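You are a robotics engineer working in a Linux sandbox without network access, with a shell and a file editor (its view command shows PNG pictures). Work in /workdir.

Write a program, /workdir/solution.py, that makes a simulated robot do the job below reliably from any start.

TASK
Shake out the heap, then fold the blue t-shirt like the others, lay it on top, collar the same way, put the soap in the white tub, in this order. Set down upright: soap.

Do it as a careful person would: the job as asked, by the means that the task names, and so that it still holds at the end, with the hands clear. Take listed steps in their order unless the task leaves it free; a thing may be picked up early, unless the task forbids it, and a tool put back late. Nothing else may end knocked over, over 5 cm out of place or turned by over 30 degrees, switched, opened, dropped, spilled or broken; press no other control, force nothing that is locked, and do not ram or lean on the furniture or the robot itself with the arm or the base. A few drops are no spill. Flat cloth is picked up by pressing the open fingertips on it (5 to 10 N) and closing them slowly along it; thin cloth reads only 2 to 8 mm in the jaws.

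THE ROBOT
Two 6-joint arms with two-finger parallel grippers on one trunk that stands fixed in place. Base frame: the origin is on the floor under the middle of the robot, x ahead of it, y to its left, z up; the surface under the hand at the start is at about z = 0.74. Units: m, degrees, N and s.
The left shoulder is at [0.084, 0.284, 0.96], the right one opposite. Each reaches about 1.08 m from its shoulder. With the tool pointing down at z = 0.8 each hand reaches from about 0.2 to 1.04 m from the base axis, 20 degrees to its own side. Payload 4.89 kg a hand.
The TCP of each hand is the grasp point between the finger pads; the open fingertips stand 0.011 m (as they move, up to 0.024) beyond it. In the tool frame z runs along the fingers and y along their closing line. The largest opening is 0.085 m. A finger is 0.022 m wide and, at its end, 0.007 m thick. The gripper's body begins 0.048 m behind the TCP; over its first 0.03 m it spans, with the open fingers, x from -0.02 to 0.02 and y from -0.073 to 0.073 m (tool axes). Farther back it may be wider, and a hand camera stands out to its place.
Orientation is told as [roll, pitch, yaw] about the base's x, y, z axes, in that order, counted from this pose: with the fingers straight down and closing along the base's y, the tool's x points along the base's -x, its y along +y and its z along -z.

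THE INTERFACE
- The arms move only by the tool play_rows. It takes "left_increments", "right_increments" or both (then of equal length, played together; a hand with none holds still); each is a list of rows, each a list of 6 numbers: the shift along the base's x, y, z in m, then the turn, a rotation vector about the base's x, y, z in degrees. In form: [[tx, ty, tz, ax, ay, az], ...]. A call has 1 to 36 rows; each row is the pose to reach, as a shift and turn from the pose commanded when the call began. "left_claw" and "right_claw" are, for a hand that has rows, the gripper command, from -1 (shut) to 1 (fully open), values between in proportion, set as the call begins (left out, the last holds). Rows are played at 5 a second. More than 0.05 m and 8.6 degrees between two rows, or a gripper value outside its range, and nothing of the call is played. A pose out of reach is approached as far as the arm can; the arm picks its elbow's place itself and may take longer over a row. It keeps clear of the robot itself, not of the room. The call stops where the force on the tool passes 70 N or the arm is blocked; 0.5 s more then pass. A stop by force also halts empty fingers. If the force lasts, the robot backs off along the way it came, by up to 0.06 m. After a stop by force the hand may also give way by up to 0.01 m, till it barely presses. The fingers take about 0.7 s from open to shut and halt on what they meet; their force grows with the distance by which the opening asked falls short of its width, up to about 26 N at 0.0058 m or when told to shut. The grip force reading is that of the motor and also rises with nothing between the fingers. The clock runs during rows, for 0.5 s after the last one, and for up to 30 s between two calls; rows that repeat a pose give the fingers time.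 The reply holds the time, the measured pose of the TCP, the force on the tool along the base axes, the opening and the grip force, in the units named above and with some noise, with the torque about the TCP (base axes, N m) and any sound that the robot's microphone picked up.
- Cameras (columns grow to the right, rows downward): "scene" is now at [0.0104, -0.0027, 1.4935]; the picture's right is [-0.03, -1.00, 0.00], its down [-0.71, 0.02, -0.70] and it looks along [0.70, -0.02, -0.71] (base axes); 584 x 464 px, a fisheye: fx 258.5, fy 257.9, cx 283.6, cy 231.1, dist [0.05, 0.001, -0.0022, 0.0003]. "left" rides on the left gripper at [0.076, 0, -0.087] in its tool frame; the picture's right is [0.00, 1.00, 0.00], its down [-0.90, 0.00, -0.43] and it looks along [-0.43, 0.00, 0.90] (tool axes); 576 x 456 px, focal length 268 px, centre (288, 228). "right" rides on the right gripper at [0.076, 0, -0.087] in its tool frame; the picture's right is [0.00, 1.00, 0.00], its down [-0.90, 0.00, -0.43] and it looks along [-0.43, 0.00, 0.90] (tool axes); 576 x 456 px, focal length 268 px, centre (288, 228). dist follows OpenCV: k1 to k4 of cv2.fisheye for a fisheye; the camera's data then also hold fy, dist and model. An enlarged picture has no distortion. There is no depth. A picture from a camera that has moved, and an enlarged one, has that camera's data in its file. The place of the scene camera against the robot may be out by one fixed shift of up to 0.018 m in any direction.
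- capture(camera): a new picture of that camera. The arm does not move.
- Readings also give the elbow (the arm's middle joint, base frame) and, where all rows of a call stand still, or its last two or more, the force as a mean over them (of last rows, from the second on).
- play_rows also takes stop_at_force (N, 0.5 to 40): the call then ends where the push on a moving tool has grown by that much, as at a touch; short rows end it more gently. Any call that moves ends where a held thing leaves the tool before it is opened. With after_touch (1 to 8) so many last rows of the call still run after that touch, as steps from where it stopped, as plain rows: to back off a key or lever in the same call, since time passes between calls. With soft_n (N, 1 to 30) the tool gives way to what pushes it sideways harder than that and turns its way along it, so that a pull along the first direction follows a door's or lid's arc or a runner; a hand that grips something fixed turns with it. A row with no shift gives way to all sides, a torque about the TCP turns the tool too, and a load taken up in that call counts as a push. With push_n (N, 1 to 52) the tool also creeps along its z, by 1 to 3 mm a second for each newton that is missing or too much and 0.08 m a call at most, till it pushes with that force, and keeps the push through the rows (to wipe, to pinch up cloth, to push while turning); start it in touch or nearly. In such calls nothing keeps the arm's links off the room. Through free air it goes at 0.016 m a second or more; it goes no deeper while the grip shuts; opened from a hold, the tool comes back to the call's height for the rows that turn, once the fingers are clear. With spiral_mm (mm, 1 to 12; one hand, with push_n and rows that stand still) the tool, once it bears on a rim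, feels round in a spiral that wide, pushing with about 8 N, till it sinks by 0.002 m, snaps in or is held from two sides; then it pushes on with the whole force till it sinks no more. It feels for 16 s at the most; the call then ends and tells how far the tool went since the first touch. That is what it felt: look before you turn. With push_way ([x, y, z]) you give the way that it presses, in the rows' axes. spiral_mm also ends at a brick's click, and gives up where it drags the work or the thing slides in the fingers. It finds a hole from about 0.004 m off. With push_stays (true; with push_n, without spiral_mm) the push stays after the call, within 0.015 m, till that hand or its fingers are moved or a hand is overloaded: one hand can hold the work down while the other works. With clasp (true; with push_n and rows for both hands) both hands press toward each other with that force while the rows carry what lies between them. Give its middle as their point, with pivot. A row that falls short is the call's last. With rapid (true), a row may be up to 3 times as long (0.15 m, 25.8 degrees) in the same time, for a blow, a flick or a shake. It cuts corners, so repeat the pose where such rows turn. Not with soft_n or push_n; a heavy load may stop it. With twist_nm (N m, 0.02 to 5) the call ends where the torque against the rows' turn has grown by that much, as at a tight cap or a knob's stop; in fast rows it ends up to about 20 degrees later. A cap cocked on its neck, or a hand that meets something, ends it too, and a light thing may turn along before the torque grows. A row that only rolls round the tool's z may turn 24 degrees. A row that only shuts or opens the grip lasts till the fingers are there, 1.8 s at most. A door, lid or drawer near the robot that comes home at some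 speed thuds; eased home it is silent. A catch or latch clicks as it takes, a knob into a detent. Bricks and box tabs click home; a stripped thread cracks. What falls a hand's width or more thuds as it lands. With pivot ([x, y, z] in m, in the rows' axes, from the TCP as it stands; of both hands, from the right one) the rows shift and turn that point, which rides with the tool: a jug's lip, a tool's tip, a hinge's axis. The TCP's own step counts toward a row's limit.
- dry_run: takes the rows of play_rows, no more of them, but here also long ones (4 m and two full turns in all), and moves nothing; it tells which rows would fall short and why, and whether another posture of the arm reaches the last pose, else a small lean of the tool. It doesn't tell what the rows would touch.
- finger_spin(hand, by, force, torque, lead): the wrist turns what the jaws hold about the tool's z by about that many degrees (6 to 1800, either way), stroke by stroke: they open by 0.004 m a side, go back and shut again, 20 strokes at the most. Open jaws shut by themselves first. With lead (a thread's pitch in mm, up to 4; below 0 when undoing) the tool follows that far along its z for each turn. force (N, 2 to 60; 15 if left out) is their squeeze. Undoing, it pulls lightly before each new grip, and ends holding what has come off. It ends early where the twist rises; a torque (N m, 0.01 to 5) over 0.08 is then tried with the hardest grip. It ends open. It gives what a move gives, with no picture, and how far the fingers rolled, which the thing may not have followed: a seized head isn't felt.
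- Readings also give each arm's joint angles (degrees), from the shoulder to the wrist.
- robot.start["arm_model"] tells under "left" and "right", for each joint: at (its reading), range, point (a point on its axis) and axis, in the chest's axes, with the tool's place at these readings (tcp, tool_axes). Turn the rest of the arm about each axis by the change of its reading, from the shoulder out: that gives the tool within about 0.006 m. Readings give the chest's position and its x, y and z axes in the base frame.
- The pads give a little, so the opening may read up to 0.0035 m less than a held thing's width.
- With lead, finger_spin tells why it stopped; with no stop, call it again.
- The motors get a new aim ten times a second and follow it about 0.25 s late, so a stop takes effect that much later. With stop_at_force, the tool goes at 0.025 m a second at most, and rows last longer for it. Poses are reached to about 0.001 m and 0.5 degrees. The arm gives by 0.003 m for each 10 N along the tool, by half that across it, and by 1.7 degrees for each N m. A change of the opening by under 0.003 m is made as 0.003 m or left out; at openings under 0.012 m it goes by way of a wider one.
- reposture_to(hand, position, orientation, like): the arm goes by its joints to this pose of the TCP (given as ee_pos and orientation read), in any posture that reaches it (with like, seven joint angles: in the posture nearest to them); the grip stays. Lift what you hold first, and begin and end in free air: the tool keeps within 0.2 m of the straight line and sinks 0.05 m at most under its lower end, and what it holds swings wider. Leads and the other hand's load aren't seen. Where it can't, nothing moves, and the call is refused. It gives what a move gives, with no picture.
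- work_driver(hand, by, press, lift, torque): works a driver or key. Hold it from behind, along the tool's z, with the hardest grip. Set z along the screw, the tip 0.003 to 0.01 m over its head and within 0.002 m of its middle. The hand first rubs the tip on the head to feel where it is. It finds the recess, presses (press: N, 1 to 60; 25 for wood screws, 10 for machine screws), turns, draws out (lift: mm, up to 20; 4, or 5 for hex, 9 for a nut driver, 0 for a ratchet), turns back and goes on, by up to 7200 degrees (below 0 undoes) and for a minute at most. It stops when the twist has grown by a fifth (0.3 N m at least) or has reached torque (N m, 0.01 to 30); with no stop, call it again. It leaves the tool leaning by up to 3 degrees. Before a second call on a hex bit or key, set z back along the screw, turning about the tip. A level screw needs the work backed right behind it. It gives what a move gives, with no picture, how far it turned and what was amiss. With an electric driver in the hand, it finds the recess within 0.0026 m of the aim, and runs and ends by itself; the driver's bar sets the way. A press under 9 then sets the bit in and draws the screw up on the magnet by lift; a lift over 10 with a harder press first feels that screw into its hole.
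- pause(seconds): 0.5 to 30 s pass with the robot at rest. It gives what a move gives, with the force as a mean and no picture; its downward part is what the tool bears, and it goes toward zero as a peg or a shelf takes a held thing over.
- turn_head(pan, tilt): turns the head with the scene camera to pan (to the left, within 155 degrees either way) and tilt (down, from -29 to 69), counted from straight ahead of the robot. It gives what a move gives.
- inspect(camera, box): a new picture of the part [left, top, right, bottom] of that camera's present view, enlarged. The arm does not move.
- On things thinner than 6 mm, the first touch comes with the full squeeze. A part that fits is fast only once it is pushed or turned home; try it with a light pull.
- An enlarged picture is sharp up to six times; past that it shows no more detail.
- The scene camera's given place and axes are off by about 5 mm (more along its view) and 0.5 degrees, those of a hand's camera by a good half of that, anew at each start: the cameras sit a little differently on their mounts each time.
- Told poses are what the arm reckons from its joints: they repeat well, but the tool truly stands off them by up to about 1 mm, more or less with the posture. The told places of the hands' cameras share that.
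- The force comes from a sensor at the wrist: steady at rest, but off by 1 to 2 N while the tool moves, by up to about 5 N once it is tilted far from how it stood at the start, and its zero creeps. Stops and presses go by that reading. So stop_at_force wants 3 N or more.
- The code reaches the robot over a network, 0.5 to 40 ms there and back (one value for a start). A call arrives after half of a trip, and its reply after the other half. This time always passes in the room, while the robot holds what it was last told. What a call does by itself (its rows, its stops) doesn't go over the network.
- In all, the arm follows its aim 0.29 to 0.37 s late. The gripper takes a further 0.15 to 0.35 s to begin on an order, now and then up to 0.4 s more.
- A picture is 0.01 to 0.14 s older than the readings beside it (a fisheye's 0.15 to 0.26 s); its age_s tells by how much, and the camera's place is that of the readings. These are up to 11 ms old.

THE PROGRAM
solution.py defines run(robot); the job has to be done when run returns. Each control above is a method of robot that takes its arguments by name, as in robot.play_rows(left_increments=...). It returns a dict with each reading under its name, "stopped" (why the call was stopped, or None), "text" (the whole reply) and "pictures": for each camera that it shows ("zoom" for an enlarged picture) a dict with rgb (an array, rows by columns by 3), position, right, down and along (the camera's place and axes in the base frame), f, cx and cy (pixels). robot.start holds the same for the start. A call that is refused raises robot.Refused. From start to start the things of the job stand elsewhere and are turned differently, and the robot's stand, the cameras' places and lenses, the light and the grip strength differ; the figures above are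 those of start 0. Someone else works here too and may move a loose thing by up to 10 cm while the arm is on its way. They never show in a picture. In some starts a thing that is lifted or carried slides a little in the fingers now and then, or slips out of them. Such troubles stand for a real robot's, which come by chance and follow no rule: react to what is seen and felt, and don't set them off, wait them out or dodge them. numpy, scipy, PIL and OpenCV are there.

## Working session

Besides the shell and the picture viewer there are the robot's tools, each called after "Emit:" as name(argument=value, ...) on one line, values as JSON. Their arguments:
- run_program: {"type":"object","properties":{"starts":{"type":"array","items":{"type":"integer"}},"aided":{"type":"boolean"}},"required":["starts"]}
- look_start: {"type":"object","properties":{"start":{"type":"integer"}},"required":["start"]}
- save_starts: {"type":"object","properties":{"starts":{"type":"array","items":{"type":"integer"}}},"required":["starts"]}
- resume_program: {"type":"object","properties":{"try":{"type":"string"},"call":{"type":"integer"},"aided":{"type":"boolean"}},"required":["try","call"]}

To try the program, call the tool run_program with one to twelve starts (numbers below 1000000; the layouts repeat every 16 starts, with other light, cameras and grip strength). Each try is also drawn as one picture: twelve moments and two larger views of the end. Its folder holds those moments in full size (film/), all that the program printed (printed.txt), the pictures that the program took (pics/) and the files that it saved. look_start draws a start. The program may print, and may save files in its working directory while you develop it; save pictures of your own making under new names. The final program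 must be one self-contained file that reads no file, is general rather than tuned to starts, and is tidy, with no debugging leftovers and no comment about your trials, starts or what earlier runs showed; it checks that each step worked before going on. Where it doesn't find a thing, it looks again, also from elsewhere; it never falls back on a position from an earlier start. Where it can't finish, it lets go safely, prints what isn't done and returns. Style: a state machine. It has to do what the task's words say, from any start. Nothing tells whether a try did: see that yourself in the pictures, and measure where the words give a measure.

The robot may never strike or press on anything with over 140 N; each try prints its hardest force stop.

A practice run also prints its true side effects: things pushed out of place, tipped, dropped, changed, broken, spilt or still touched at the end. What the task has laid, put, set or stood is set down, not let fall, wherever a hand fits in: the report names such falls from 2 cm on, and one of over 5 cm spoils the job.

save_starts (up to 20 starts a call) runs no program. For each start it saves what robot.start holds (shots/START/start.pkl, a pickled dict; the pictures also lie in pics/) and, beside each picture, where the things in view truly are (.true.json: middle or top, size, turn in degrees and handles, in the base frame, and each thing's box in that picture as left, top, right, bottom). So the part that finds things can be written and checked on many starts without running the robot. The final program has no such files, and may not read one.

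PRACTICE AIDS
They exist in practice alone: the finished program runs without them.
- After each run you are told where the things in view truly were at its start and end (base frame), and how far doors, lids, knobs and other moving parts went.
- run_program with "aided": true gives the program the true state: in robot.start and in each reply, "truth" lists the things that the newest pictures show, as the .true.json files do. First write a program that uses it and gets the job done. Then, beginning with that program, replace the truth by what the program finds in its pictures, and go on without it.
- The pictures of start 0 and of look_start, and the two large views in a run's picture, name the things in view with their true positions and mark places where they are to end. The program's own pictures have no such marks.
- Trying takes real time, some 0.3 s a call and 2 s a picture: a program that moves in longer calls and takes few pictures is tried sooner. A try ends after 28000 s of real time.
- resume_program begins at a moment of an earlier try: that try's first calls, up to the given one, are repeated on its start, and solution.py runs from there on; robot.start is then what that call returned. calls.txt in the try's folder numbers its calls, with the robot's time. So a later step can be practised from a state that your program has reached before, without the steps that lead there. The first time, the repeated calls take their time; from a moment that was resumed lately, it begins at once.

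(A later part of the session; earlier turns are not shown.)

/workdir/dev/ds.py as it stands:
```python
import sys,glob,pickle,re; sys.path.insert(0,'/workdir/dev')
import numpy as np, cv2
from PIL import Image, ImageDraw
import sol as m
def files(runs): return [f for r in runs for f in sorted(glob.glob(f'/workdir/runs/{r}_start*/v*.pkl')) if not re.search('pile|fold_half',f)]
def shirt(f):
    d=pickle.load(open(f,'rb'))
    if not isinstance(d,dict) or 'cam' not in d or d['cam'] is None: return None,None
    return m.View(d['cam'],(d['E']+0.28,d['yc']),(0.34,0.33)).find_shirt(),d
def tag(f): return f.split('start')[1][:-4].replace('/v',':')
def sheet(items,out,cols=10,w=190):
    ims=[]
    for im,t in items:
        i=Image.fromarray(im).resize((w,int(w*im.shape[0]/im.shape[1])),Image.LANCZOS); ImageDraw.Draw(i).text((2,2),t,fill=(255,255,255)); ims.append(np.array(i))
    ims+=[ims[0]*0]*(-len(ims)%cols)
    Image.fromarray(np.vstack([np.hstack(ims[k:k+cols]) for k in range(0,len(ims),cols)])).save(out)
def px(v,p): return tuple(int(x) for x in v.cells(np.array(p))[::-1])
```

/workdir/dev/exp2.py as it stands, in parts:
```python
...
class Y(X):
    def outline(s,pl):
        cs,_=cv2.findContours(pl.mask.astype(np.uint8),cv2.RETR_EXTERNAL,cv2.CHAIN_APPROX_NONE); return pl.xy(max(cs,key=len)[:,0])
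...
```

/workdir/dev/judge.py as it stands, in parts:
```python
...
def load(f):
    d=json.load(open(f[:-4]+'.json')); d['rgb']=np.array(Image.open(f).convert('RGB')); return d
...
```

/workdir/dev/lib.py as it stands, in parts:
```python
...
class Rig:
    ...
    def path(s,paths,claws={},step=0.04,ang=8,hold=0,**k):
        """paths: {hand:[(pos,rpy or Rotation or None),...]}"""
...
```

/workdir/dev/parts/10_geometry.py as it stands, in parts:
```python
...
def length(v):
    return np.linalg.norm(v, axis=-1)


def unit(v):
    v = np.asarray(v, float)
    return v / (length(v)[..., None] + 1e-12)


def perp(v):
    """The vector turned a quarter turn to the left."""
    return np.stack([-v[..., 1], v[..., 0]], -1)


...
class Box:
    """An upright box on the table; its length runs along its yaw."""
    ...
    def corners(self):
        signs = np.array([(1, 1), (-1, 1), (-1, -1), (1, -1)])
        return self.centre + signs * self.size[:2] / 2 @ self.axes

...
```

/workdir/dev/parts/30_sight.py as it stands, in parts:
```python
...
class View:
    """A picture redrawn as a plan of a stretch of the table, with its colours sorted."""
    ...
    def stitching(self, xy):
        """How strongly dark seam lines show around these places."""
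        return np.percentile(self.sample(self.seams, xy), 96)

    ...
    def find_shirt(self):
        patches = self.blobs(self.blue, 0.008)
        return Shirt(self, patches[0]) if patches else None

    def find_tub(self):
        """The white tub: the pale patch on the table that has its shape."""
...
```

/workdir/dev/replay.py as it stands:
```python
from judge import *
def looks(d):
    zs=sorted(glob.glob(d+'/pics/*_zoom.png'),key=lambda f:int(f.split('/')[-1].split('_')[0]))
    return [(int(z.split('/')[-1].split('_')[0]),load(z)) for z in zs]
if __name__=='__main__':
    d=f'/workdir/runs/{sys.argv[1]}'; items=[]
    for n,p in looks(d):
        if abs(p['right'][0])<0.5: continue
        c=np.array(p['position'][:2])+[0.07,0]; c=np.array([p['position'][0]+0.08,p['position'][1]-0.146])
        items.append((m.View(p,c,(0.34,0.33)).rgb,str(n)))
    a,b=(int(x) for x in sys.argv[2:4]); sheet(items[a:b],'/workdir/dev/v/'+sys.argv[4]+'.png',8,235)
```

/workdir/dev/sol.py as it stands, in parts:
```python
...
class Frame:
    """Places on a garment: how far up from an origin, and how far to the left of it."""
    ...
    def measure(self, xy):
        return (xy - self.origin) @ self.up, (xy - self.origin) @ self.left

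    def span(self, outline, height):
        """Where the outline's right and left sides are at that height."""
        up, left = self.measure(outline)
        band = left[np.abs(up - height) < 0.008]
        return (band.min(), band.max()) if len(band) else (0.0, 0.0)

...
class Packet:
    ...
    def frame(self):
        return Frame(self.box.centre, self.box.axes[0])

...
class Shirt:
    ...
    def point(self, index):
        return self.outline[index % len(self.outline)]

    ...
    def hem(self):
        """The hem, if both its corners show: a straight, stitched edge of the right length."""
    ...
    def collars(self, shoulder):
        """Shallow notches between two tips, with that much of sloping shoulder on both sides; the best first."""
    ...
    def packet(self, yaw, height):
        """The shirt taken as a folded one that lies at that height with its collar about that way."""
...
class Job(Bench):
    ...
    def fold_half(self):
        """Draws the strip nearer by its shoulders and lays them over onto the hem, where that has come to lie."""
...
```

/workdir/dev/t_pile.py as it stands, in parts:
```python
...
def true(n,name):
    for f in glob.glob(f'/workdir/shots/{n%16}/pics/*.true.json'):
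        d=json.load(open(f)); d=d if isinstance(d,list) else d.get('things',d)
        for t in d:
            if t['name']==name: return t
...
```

View /workdir/dev/v/a.png

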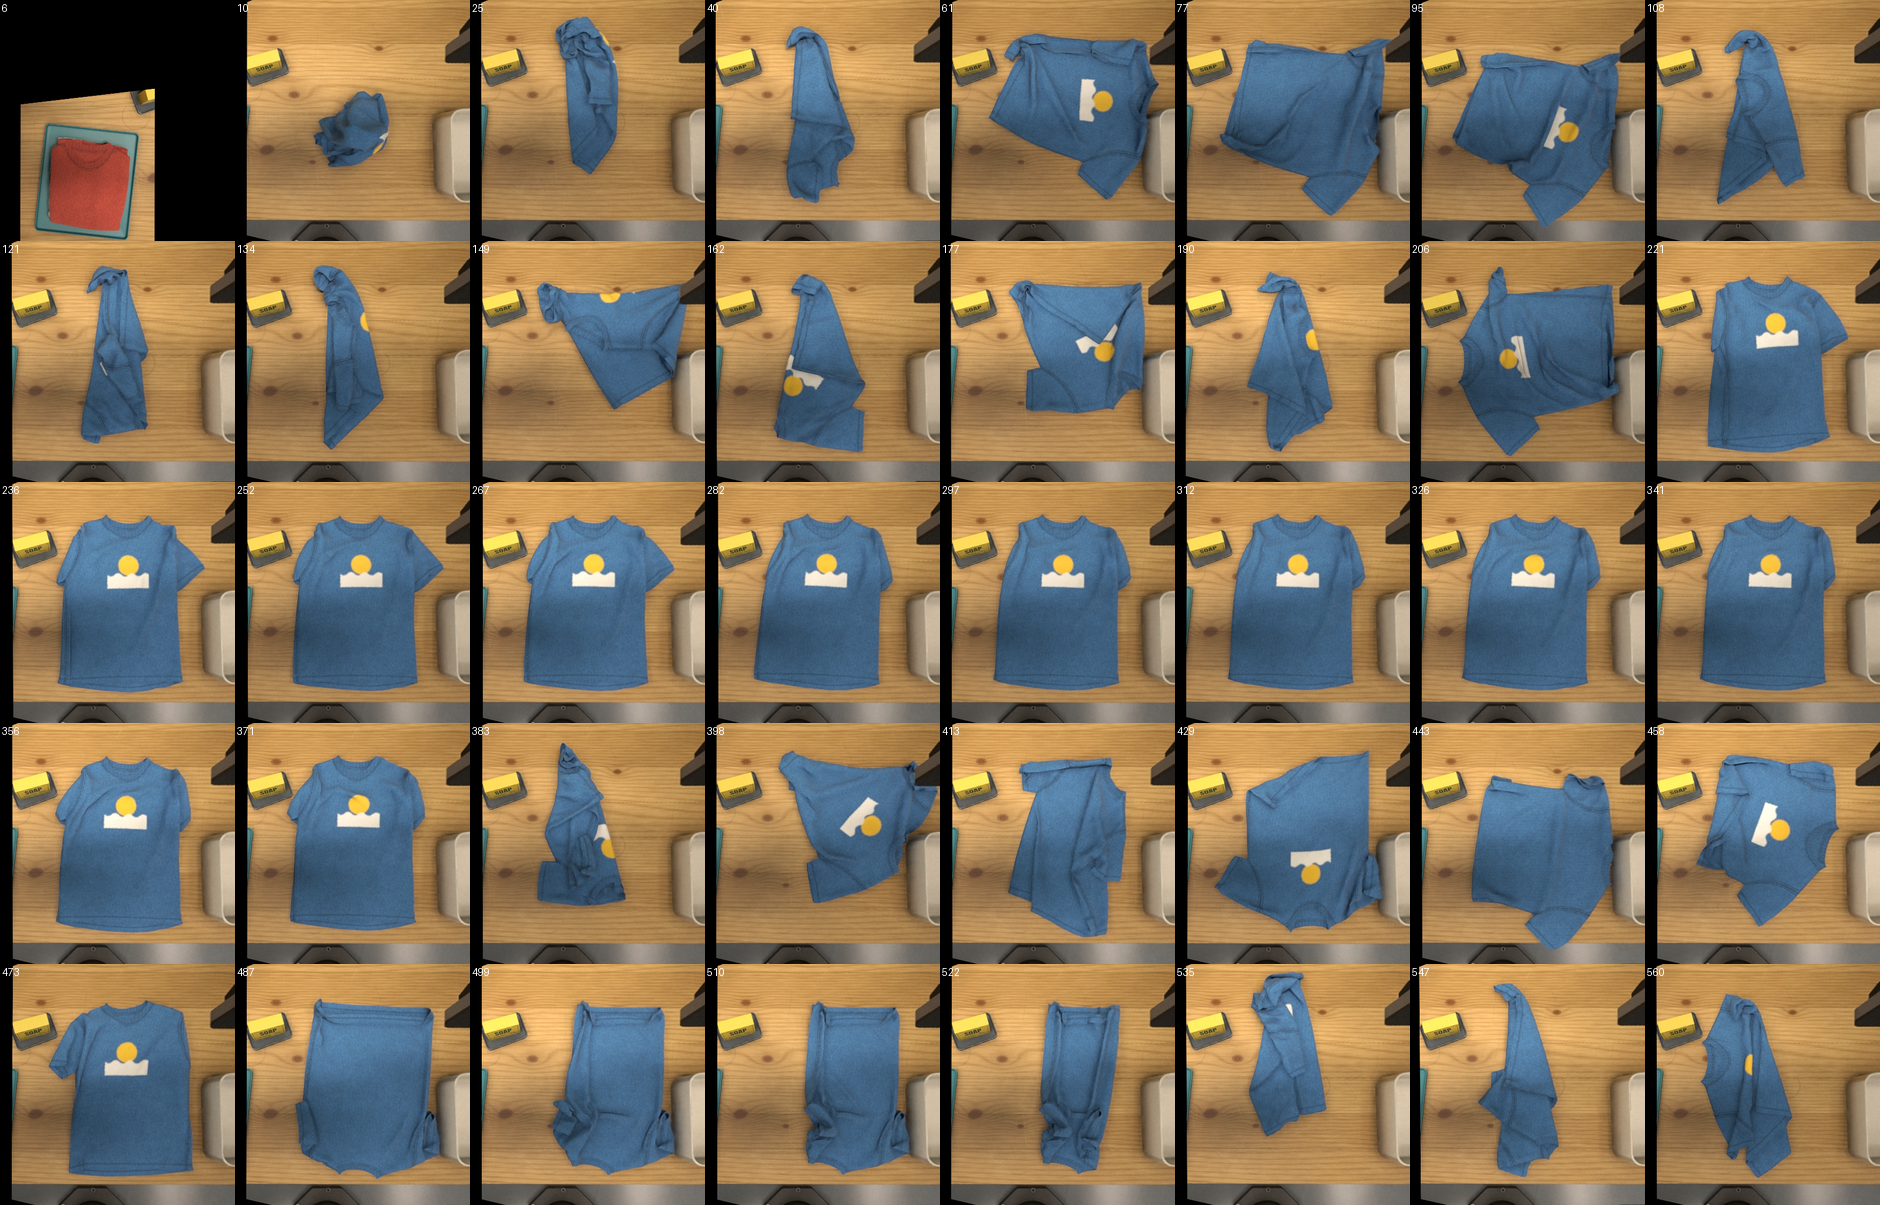

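View /workdir/dev/v/b.png

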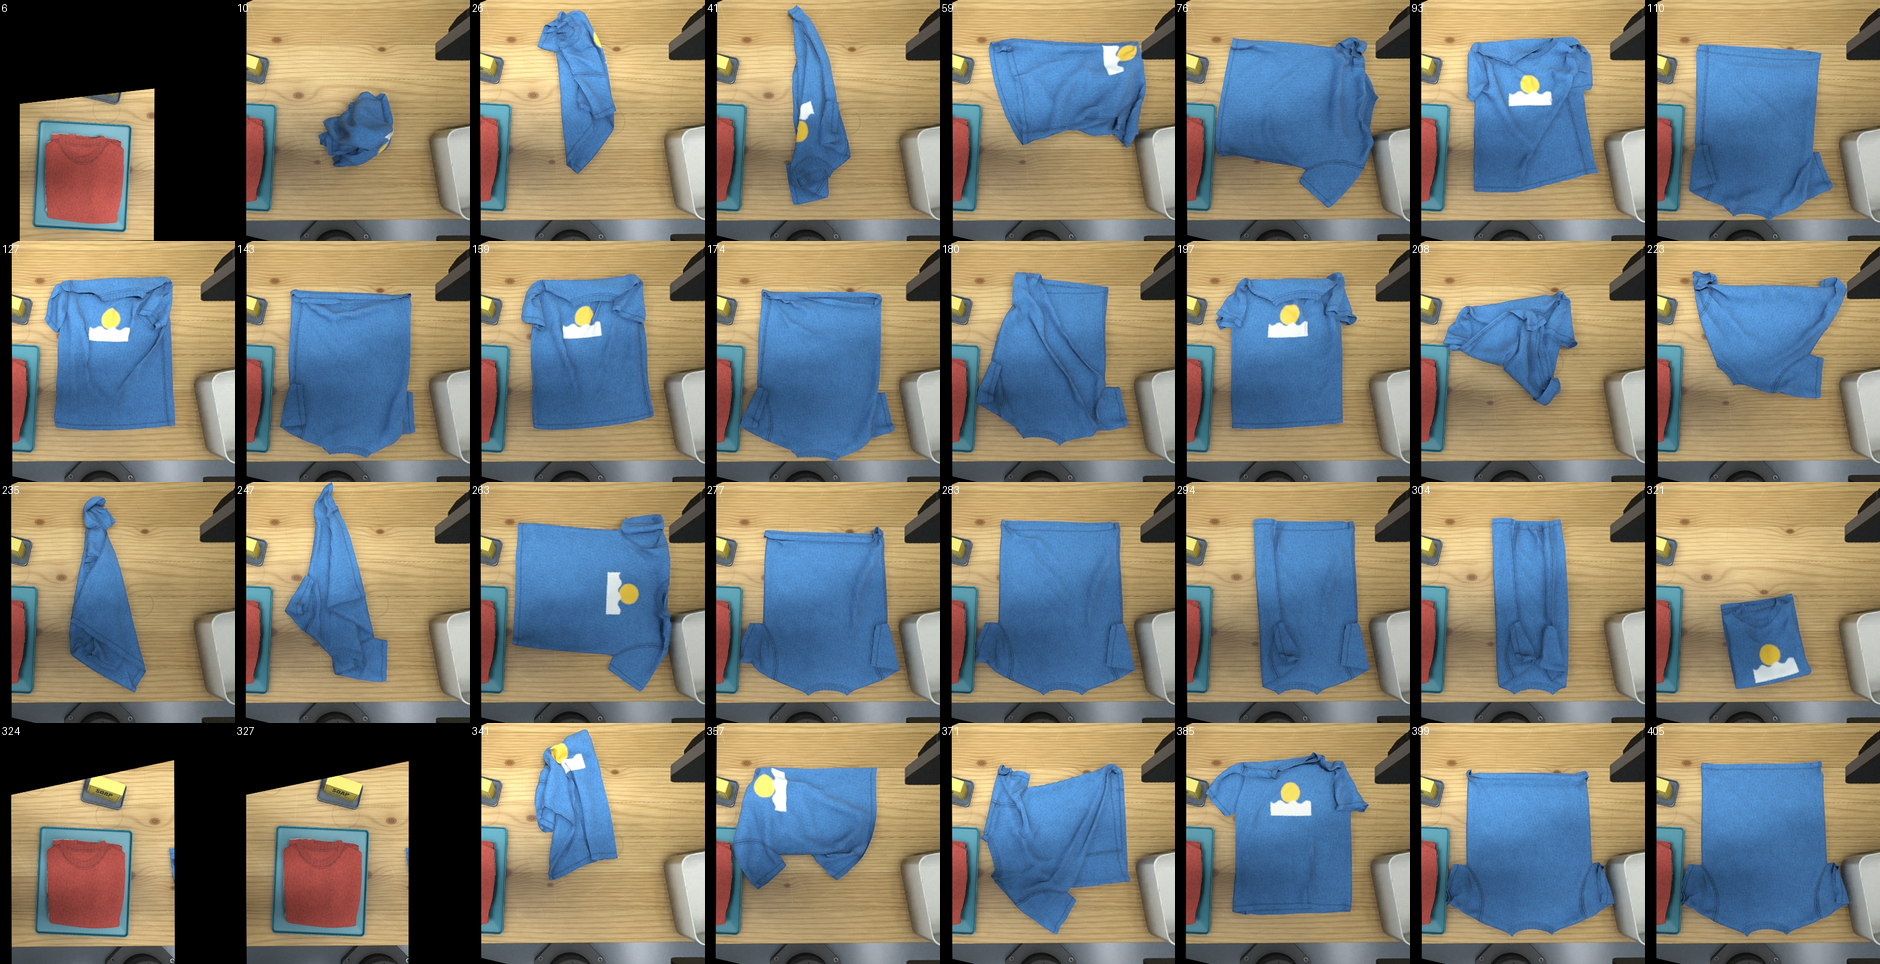

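```bash
cd /workdir/dev; cat > t_h2.py <<'E'
from replay import *
from itertools import product
L=dict(looks('/workdir/runs/049_start1007'))
for n in (221,236,252,267,282,297,312,326,341,356,371,473,61,77,95,443):
    p=L[n]; c=np.array([p['position'][0]+0.08,p['position'][1]-0.146]); s=m.View(p,c,(0.34,0.33)).find_shirt()
    col=next(iter(s.collars(0.08)),None); hem=s.hem()
    print(n,'hem',hem and (hem.corners.round(2).tolist(),hem.is_open),'collar',col and col.frame.origin.round(2), hem and col and m.length(col.frame.origin-hem.frame.origin).round(3))
    for first,last in product(s.corners,repeat=2):
        a,b=s.outline[first],s.outline[last]; index=first+np.arange(8,(last-first)%len(s.outline)-8); fr=m.Frame((a+b)/2,m.perp(m.unit(b-a)))
        if 0.24<m.length(b-a)<0.38 and np.abs(fr.measure(s.point(index))[0]).max()<0.035:
            print('     ',a.round(2),b.round(2),'len %.3f bow %.3f %.3f stitch %.3f'%(m.length(b-a),fr.measure(s.point(index))[0].min(),fr.measure(s.point(index))[0].max(),s.stitching(index)),np.round([fr.span(s.outline,h) for h in (0.05,0.2)],3).tolist())
E
python3 t_h2.py
```

```text
221 hem None collar [1.01 0.01] None
      [0.54 0.17] [ 0.57 -0.16] len 0.335 bow -0.032 -0.005 stitch 0.046 [[-0.161, 0.167], [-0.162, 0.144]]
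236 hem ([[0.84, 0.19], [0.55, 0.19]], np.False_) collar [ 1.02 -0.01] 0.377
      [0.84 0.19] [0.55 0.19] len 0.285 bow 0.003 0.020 stitch 0.052 [[-0.157, 0.275], [-0.171, 0.3]]
      [0.55 0.19] [ 0.56 -0.16] len 0.343 bow -0.028 -0.006 stitch 0.043 [[-0.168, 0.165], [-0.161, 0.159]]
      [ 0.99 -0.14] [1.   0.11] len 0.246 bow -0.024 -0.001 stitch 0.006 [[-0.159, 0.162], [-0.175, 0.14]]
252 hem None collar [ 1.02 -0.  ] None
      [0.84 0.19] [0.55 0.18] len 0.292 bow -0.003 0.016 stitch 0.003 [[-0.156, 0.265], [-0.169, 0.299]]
      [0.55 0.18] [ 0.55 -0.16] len 0.340 bow -0.023 -0.004 stitch 0.044 [[-0.17, 0.173], [-0.163, 0.162]]
267 hem None collar [1.02 0.01] None
      [0.85 0.19] [0.56 0.2 ] len 0.291 bow -0.002 0.015 stitch 0.006 [[-0.157, 0.267], [-0.168, 0.303]]
      [0.56 0.2 ] [ 0.55 -0.14] len 0.341 bow -0.024 -0.005 stitch 0.046 [[-0.169, 0.172], [-0.161, 0.162]]
      [ 0.99 -0.13] [1.   0.12] len 0.252 bow -0.030 -0.003 stitch 0.008 [[-0.154, 0.181], [-0.174, 0.144]]
282 hem None collar [1.02 0.01] None
      [0.57 0.21] [ 0.55 -0.13] len 0.346 bow -0.023 -0.005 stitch 0.039 [[-0.17, 0.174], [-0.166, 0.161]]
      [ 0.55 -0.13] [ 0.84 -0.17] len 0.290 bow 0.003 0.029 stitch 0.004 [[-0.275, 0.165], [-0.283, 0.182]]
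      [ 0.98 -0.13] [1.   0.13] len 0.257 bow -0.034 -0.004 stitch 0.007 [[-0.14, 0.157], [-0.171, 0.153]]
297 hem None collar [1.02 0.01] None
      [0.56 0.2 ] [ 0.56 -0.15] len 0.343 bow -0.025 -0.006 stitch 0.047 [[-0.17, 0.17], [-0.165, 0.164]]
      [ 0.56 -0.15] [ 0.85 -0.18] len 0.294 bow 0.003 0.031 stitch 0.004 [[-0.272, 0.168], [-0.28, 0.188]]
      [ 0.98 -0.13] [1.   0.13] len 0.260 bow -0.032 -0.004 stitch 0.007 [[-0.141, 0.165], [-0.173, 0.154]]
312 hem None collar [1.02 0.01] None
      [0.56 0.2 ] [ 0.56 -0.14] len 0.343 bow -0.025 -0.006 stitch 0.047 [[-0.17, 0.17], [-0.164, 0.166]]
      [ 0.56 -0.14] [ 0.85 -0.18] len 0.293 bow 0.002 0.030 stitch 0.004 [[-0.278, 0.167], [-0.281, 0.186]]
      [ 0.98 -0.13] [1.   0.13] len 0.264 bow -0.032 -0.005 stitch 0.006 [[-0.145, 0.163], [-0.176, 0.151]]
326 hem None collar [ 1.02 -0.  ] None
      [0.57 0.2 ] [ 0.55 -0.14] len 0.345 bow -0.025 -0.006 stitch 0.045 [[-0.169, 0.169], [-0.163, 0.166]]
      [ 0.55 -0.14] [ 0.85 -0.18] len 0.297 bow 0.002 0.032 stitch 0.004 [[-0.277, 0.169], [-0.279, 0.189]]
      [ 0.98 -0.14] [1.   0.12] len 0.261 bow -0.030 -0.002 stitch 0.007 [[-0.149, 0.164], [-0.18, 0.147]]
341 hem None collar [ 1.02 -0.  ] None
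      [0.57 0.19] [ 0.55 -0.15] len 0.346 bow -0.027 -0.006 stitch 0.048 [[-0.17, 0.168], [-0.162, 0.166]]
      [ 0.55 -0.15] [ 0.85 -0.18] len 0.294 bow 0.002 0.028 stitch 0.004 [[-0.284, 0.167], [-0.285, 0.184]]
      [ 0.99 -0.14] [0.99 0.13] len 0.266 bow -0.031 -0.001 stitch 0.007 [[-0.152, 0.163], [-0.181, 0.145]]
356 hem None collar [ 1.02 -0.  ] None
      [0.86 0.19] [0.56 0.19] len 0.299 bow 0.003 0.025 stitch 0.005 [[-0.166, 0.243], [-0.182, 0.289]]
      [0.56 0.19] [ 0.56 -0.16] len 0.347 bow -0.028 -0.007 stitch 0.049 [[-0.168, 0.168], [-0.162, 0.163]]
      [ 0.98 -0.15] [0.99 0.11] len 0.256 bow -0.029 -0.001 stitch 0.009 [[-0.165, 0.158], [-0.181, 0.141]]
371 hem None collar [1.02 0.01] None
      [0.86 0.2 ] [0.56 0.19] len 0.300 bow -0.001 0.026 stitch 0.005 [[-0.166, 0.239], [-0.184, 0.286]]
      [0.56 0.19] [ 0.56 -0.15] len 0.343 bow -0.024 -0.006 stitch 0.043 [[-0.169, 0.171], [-0.162, 0.163]]
      [ 0.56 -0.15] [ 0.85 -0.18] len 0.297 bow 0.001 0.029 stitch 0.004 [[-0.274, 0.168], [-0.283, 0.185]]
473 hem ([[0.53, 0.16], [0.54, -0.19]], np.True_) collar [ 1.01 -0.  ] 0.47
      [0.53 0.16] [ 0.54 -0.19] len 0.342 bow -0.014 -0.002 stitch 0.048 [[-0.172, 0.168], [-0.165, 0.155]]
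61 hem None collar None None
77 hem ([[1.0, 0.12], [0.72, 0.22]], np.True_) collar None None
      [1.   0.12] [0.72 0.22] len 0.295 bow -0.014 0.003 stitch 0.024 [[-0.163, 0.157], [-0.168, 0.18]]
      [ 0.69 -0.22] [ 1.   -0.25] len 0.312 bow 0.007 0.019 stitch 0.008 [[-0.152, 0.274], [-0.107, 0.292]]
95 hem None collar None None
      [ 0.48 -0.02] [ 0.65 -0.21] len 0.251 bow -0.016 0.001 stitch 0.005 [[-0.19, 0.117], [-0.356, 0.087]]
      [ 0.65 -0.21] [ 0.96 -0.24] len 0.315 bow -0.008 0.010 stitch 0.017 [[-0.146, 0.239], [-0.121, 0.312]]
443 hem None collar None None
      [0.97 0.11] [0.62 0.17] len 0.354 bow -0.019 -0.004 stitch 0.003 [[-0.174, 0.174], [-0.26, 0.216]]
      [ 0.48 -0.04] [ 0.66 -0.21] len 0.249 bow -0.021 -0.001 stitch 0.005 [[-0.195, 0.125], [-0.324, 0.132]]
      [ 0.66 -0.21] [ 0.96 -0.18] len 0.301 bow -0.021 0.001 stitch 0.006 [[-0.155, 0.219], [-0.151, 0.311]]
      [ 0.96 -0.18] [0.97 0.11] len 0.291 bow -0.007 0.035 stitch 0.003 [[-0.172, 0.172], [-0.194, 0.187]]
```

```bash
cd /workdir/dev; cat > t_tb.py <<'E'
from replay import *
for st,c in ((1005,(0.658,-0.354)),(1001,(0.604,-0.302)),(1010,(0.641,-0.374))):
    d=f'/workdir/runs/049_start{st}'; prev=None; out=[]
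    for f in sorted(glob.glob(d+'/pics/*_right.png'),key=lambda f:int(f.split('/')[-1].split('_')[0]))[1:]:
        t=m.View(load(f),np.array(c),(0.32,0.32),grain=0.003).find_tub()
        out.append('%s:%s'%(f.split('/')[-1][:3],t and '%.0f,%.0f,%.0f'%(*(1000*(t.centre-c)),t.yaw)))
    print(st,' '.join(out))
E
python3 t_tb.py; python3 replay.py 049_start1005 0 16 a;  python3 replay.py 049_start1003 6 14 b; python3 replay.py 049_start1010 12 20 c; python3 replay.py 049_start1006 6 14 d; python3 - <<'E'
from PIL import Image
import numpy as np
Image.fromarray(np.vstack([np.array(Image.open(f'/workdir/dev/v/{n}.png')) for n in 'abcd'])).save('/workdir/dev/v/a.png')
E
```

```text
1005 008:-3,-5,-83 022:-3,-4,-83 042:-3,-4,-84 059:-12,-4,-81 078:-13,-3,-81 094:-12,-5,-81 110:-12,-4,-81 123:-12,-4,-81 137:-12,-5,-81 153:-12,-5,-81 173:-12,-5,-81 189:-12,-5,-81 193:None 205:-12,-5,-82 208:-14,-6,-81
1001 008:-5,-7,-80 024:-5,-8,-80 039:-5,-7,-80 057:-4,-6,-80 074:-9,-10,-80 091:-10,-10,-79 108:-10,-11,-80 125:-9,-12,-80 141:-10,-12,-79 157:-10,-10,-79 172:-10,-11,-80 178:-9,-10,-80 195:-10,-12,-79 206:-9,-12,-79 221:-9,-12,-79 233:-9,-12,-79 245:-9,-12,-79 261:-9,-10,-80 275:-10,-10,-79 281:-10,-10,-80 292:-10,-10,-79 302:-10,-12,-79 319:-9,-12,-79 339:-9,-12,-79 355:-10,-12,-79 369:-9,-11,-79 383:-10,-11,-80 397:-10,-10,-79 403:-10,-10,-79 413:-10,-11,-79 426:-10,-12,-79 442:-9,-12,-79 460:-9,-12,-79 476:-9,-12,-79 478:-12,-15,-80
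1010 008:-5,-8,79 022:-5,-8,79 037:-4,-8,79 056:-5,-8,79 072:-4,-8,79 086:-5,-8,79 102:-5,-8,79 118:-4,-8,79 134:-5,-12,78 149:-5,-12,78 164:-5,-12,78 178:-4,-12,78 185:-4,-13,78 196:-4,-12,77 207:-4,-13,78 223:-4,-13,78 253:-4,-13,78 277:-4,-13,78 295:-4,-13,78 309:-4,-13,78 324:-4,-13,78 338:-4,-12,78 344:-4,-12,78 355:-4,-13,77 366:-4,-13,78 382:-4,-13,78 401:-4,-13,78 415:-4,-13,78 419:None 431:-4,-13,78 433:-4,-13,77
```

View /workdir/dev/v/a.png

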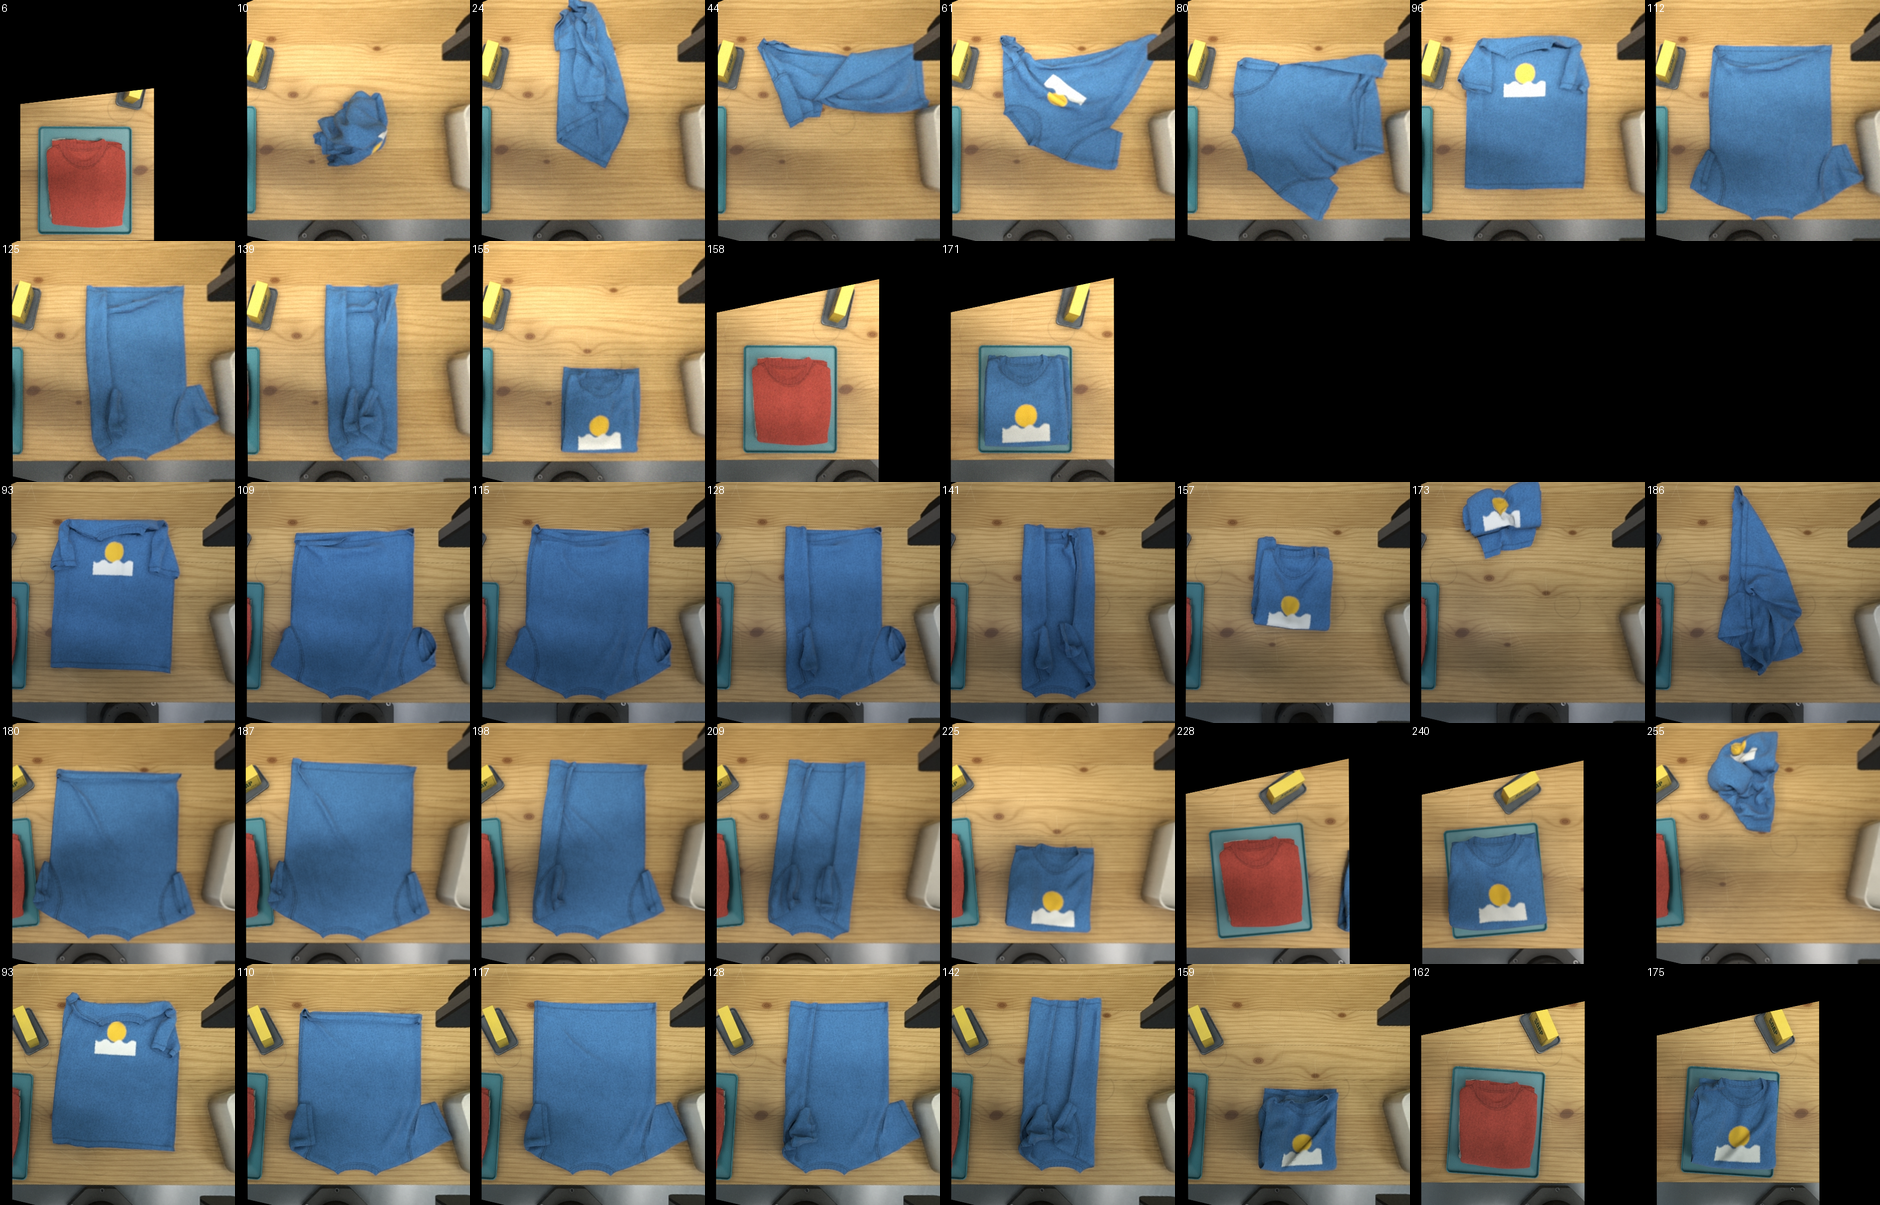

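```bash
cd /workdir/dev; cat > t_cal2.py <<'E'
from ds import *
first=True
for f in sorted(glob.glob('/workdir/runs/0[2-4]*_start*/v*_pile.pkl')):
    d=pickle.load(open(f,'rb'))
    if not isinstance(d,dict) or not d.get('truth') or 'state' not in d or not isinstance(d['state'].get('pile'),dict): continue
    t=d['truth']
    if first: print(t); first=False
    try: pile=m.Box(**d['state']['pile'])
    except Exception as e: continue
    v=m.View(d['cam'],pile.centre,(0.25,0.25),0.051,0.001); s=v.find_shirt()
    if s is None: continue
    p=s.packet(pile.yaw,v.height); u,l=p.frame.measure(p.outline)
    print(f[14:],'true',t.get('size'),t.get('top_z'),'mine',np.round(p.box.size[:2],3),'extreme %.3f %.3f'%(np.ptp(u),np.ptp(l)),'xy %.3f %.3f'%tuple(np.ptp(p.outline,axis=0)),'yaw %.0f'%p.box.yaw)
E
python3 t_cal2.py; python3 -c "
import json
for t in json.load(open('/workdir/shots/0/pics/000_scene.true.json')) if __import__('os').path.exists('/workdir/shots/0/pics/000_scene.true.json') else []: print(t)
" | cut -c1-500; ls /workdir/shots/0 /workdir/shots/0/pics
```

```text
{'name': 'blue t-shirt', 'centre': [0.515, 0.539, 0.799], 'corners': [[0.409, 0.634, 0.806], [0.422, 0.425, 0.799], [0.642, 0.443, 0.793], [0.632, 0.657, 0.79]], 'top_z': 0.827, 'own_corners': [[0.636, 0.619, 0.801], [0.629, 0.496, 0.792], [0.538, 0.488, 0.797], [0.504, 0.613, 0.795]], 'lies_open': 0.28, 'neck': [0.624, 0.529, 0.795]}
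029_start7/v05_pile.pkl true None 0.827 mine [0.236 0.22 ] extreme 0.240 0.225 xy 0.244 0.234 yaw 3
035_start60/v03_pile.pkl true None 0.822 mine [0.237 0.196] extreme 0.247 0.203 xy 0.256 0.227 yaw 7
035_start60/v05_pile.pkl true None 0.824 mine [0.235 0.203] extreme 0.246 0.208 xy 0.248 0.217 yaw 4
037_start220/v03_pile.pkl true None 0.833 mine [0.224 0.211] extreme 0.242 0.217 xy 0.241 0.217 yaw 1
038_start220/v04_pile.pkl true None 0.824 mine [0.231 0.218] extreme 0.244 0.223 xy 0.244 0.224 yaw 1
038_start220/v06_pile.pkl true None 0.824 mine [0.236 0.216] extreme 0.248 0.221 xy 0.248 0.221 yaw 2
039_start220/v04_pile.pkl true None 0.823 mine [0.232 0.218] extreme 0.242 0.221 xy 0.243 0.227 yaw 4
time_s
things
/workdir/shots/0:
pics
start.pkl

/workdir/shots/0/pics:
000_left.json
000_left.png
000_left.true.json
000_right.json
000_right.png
000_right.true.json
000_scene.json
000_scene.png
000_scene.true.json
```

```bash
cd /workdir/dev; python3 - <<'E'
from ds import *
import json
for t in json.load(open('/workdir/shots/0/pics/000_scene.true.json'))['things']:
    if 'fold' in t['name']: print(t)
for f in sorted(glob.glob('/workdir/runs/0[2-4]*_start*/v*.pkl')):
    if not re.search('_pile.pkl|fold_half.pkl',f): continue
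    d=pickle.load(open(f,'rb'))
    if not isinstance(d,dict) or not d.get('truth') or 'corners' not in d['truth'] or 'state' not in d or not isinstance(d['state'].get('pile'),dict): continue
    c=np.array(d['truth']['corners'])[:,:2]; sides=m.length(c-np.roll(c,1,0))
    try: pile=m.Box(**d['state']['pile'])
    except Exception: continue
    if '_pile' in f: v=m.View(d['cam'],pile.centre,(0.25,0.25),0.051,0.001); h=v.height
    else: v=m.View(d['cam'],(d['E']+0.28,d['yc']),(0.34,0.33)); h=0.012
    s=v.find_shirt(); p=s.packet(pile.yaw if '_pile' in f else 0,h); u,l=p.frame.measure(p.outline); cu,cl=p.frame.measure(c)
    print(f[14:],'true ptp %.3f %.3f'%(np.ptp(cu),np.ptp(cl)),'sides',sides.round(3),'top',d['truth']['top_z'],'mine',np.round(p.box.size[:2],3),'extreme %.3f %.3f'%(np.ptp(u),np.ptp(l)))
E
```

```text
{'name': 'folded red t-shirt', 'centre': [0.514, 0.503, 0.775], 'size': [0.215, 0.244, 0.021], 'yaw': -87.0, 'tilt': 0, 'foot_top_z': [0.765, 0.785], 'box': [107, 247, 171, 304]}
{'name': 'folded white t-shirt', 'centre': [0.524, 0.507, 0.754], 'size': [0.215, 0.244, 0.021], 'yaw': -88.0, 'tilt': 0, 'foot_top_z': [0.742, 0.766], 'box': [108, 252, 172, 307]}
027_start7/v05_fold_half.pkl true ptp 0.460 0.213 sides [0.194 0.46  0.213 0.459] top 0.781 mine [0.463 0.218] extreme 0.485 0.226
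027_start7/v06_fold_half.pkl true ptp 0.460 0.213 sides [0.194 0.46  0.213 0.459] top 0.781 mine [0.462 0.218] extreme 0.486 0.226
027_start7/v07_fold_half.pkl true ptp 0.463 0.212 sides [0.195 0.457 0.212 0.463] top 0.783 mine [0.464 0.217] extreme 0.487 0.227
027_start7/v08_fold_half.pkl true ptp 0.463 0.212 sides [0.195 0.457 0.212 0.463] top 0.783 mine [0.464 0.218] extreme 0.487 0.226
027_start7/v09_fold_half.pkl true ptp 0.465 0.212 sides [0.465 0.195 0.454 0.212] top 0.787 mine [0.462 0.215] extreme 0.487 0.227
027_start7/v10_fold_half.pkl true ptp 0.465 0.212 sides [0.465 0.195 0.454 0.212] top 0.787 mine [0.462 0.215] extreme 0.487 0.227
027_start7/v11_fold_half.pkl true ptp 0.466 0.212 sides [0.466 0.194 0.455 0.212] top 0.785 mine [0.461 0.215] extreme 0.489 0.228
027_start7/v12_fold_half.pkl true ptp 0.466 0.212 sides [0.466 0.194 0.455 0.212] top 0.785 mine [0.462 0.215] extreme 0.489 0.229
027_start7/v13_fold_half.pkl true ptp 0.466 0.212 sides [0.466 0.194 0.455 0.212] top 0.785 mine [0.462 0.215] extreme 0.489 0.229
028_start7/v08_fold_half.pkl true ptp 0.510 0.256 sides [0.164 0.452 0.197 0.456] top 0.795 mine [0.433 0.222] extreme 0.496 0.257
028_start7/v09_fold_half.pkl true ptp 0.509 0.254 sides [0.164 0.452 0.197 0.456] top 0.795 mine [0.434 0.223] extreme 0.498 0.257
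028_start7/v10_fold_half.pkl true ptp 0.510 0.258 sides [0.164 0.452 0.197 0.456] top 0.795 mine [0.432 0.223] extreme 0.498 0.259
029_start7/v04_fold_half.pkl true ptp 0.230 0.218 sides [0.227 0.201 0.23  0.218] top 0.782 mine [0.227 0.215] extreme 0.235 0.220
029_start7/v05_pile.pkl true ptp 0.224 0.221 sides [0.224 0.209 0.221 0.214] top 0.827 mine [0.236 0.22 ] extreme 0.240 0.225
035_start60/v02_fold_half.pkl true ptp 0.223 0.199 sides [0.22  0.188 0.222 0.199] top 0.775 mine [0.23  0.189] extreme 0.236 0.192
035_start60/v03_pile.pkl true ptp 0.225 0.194 sides [0.218 0.189 0.222 0.194] top 0.822 mine [0.237 0.196] extreme 0.247 0.203
035_start60/v05_pile.pkl true ptp 0.224 0.202 sides [0.215 0.189 0.222 0.202] top 0.824 mine [0.235 0.203] extreme 0.246 0.208
037_start220/v01_fold_half.pkl true ptp 0.232 0.219 sides [0.221 0.206 0.226 0.207] top 0.776 mine [0.225 0.212] extreme 0.234 0.215
037_start220/v03_pile.pkl true ptp 0.225 0.206 sides [0.206 0.226 0.169 0.211] top 0.833 mine [0.224 0.211] extreme 0.242 0.217
038_start220/v01_fold_half.pkl true ptp 0.232 0.219 sides [0.221 0.206 0.226 0.207] top 0.776 mine [0.225 0.212] extreme 0.234 0.216
038_start220/v04_pile.pkl true ptp 0.232 0.215 sides [0.218 0.205 0.222 0.21 ] top 0.824 mine [0.231 0.218] extreme 0.244 0.223
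038_start220/v06_pile.pkl true ptp 0.224 0.216 sides [0.214 0.204 0.22  0.2  ] top 0.824 mine [0.236 0.216] extreme 0.248 0.221
039_start220/v01_fold_half.pkl true ptp 0.232 0.219 sides [0.221 0.206 0.226 0.207] top 0.776 mine [0.225 0.212] extreme 0.234 0.215
039_start220/v04_pile.pkl true ptp 0.228 0.218 sides [0.216 0.205 0.221 0.213] top 0.823 mine [0.232 0.218] extreme 0.242 0.221
```

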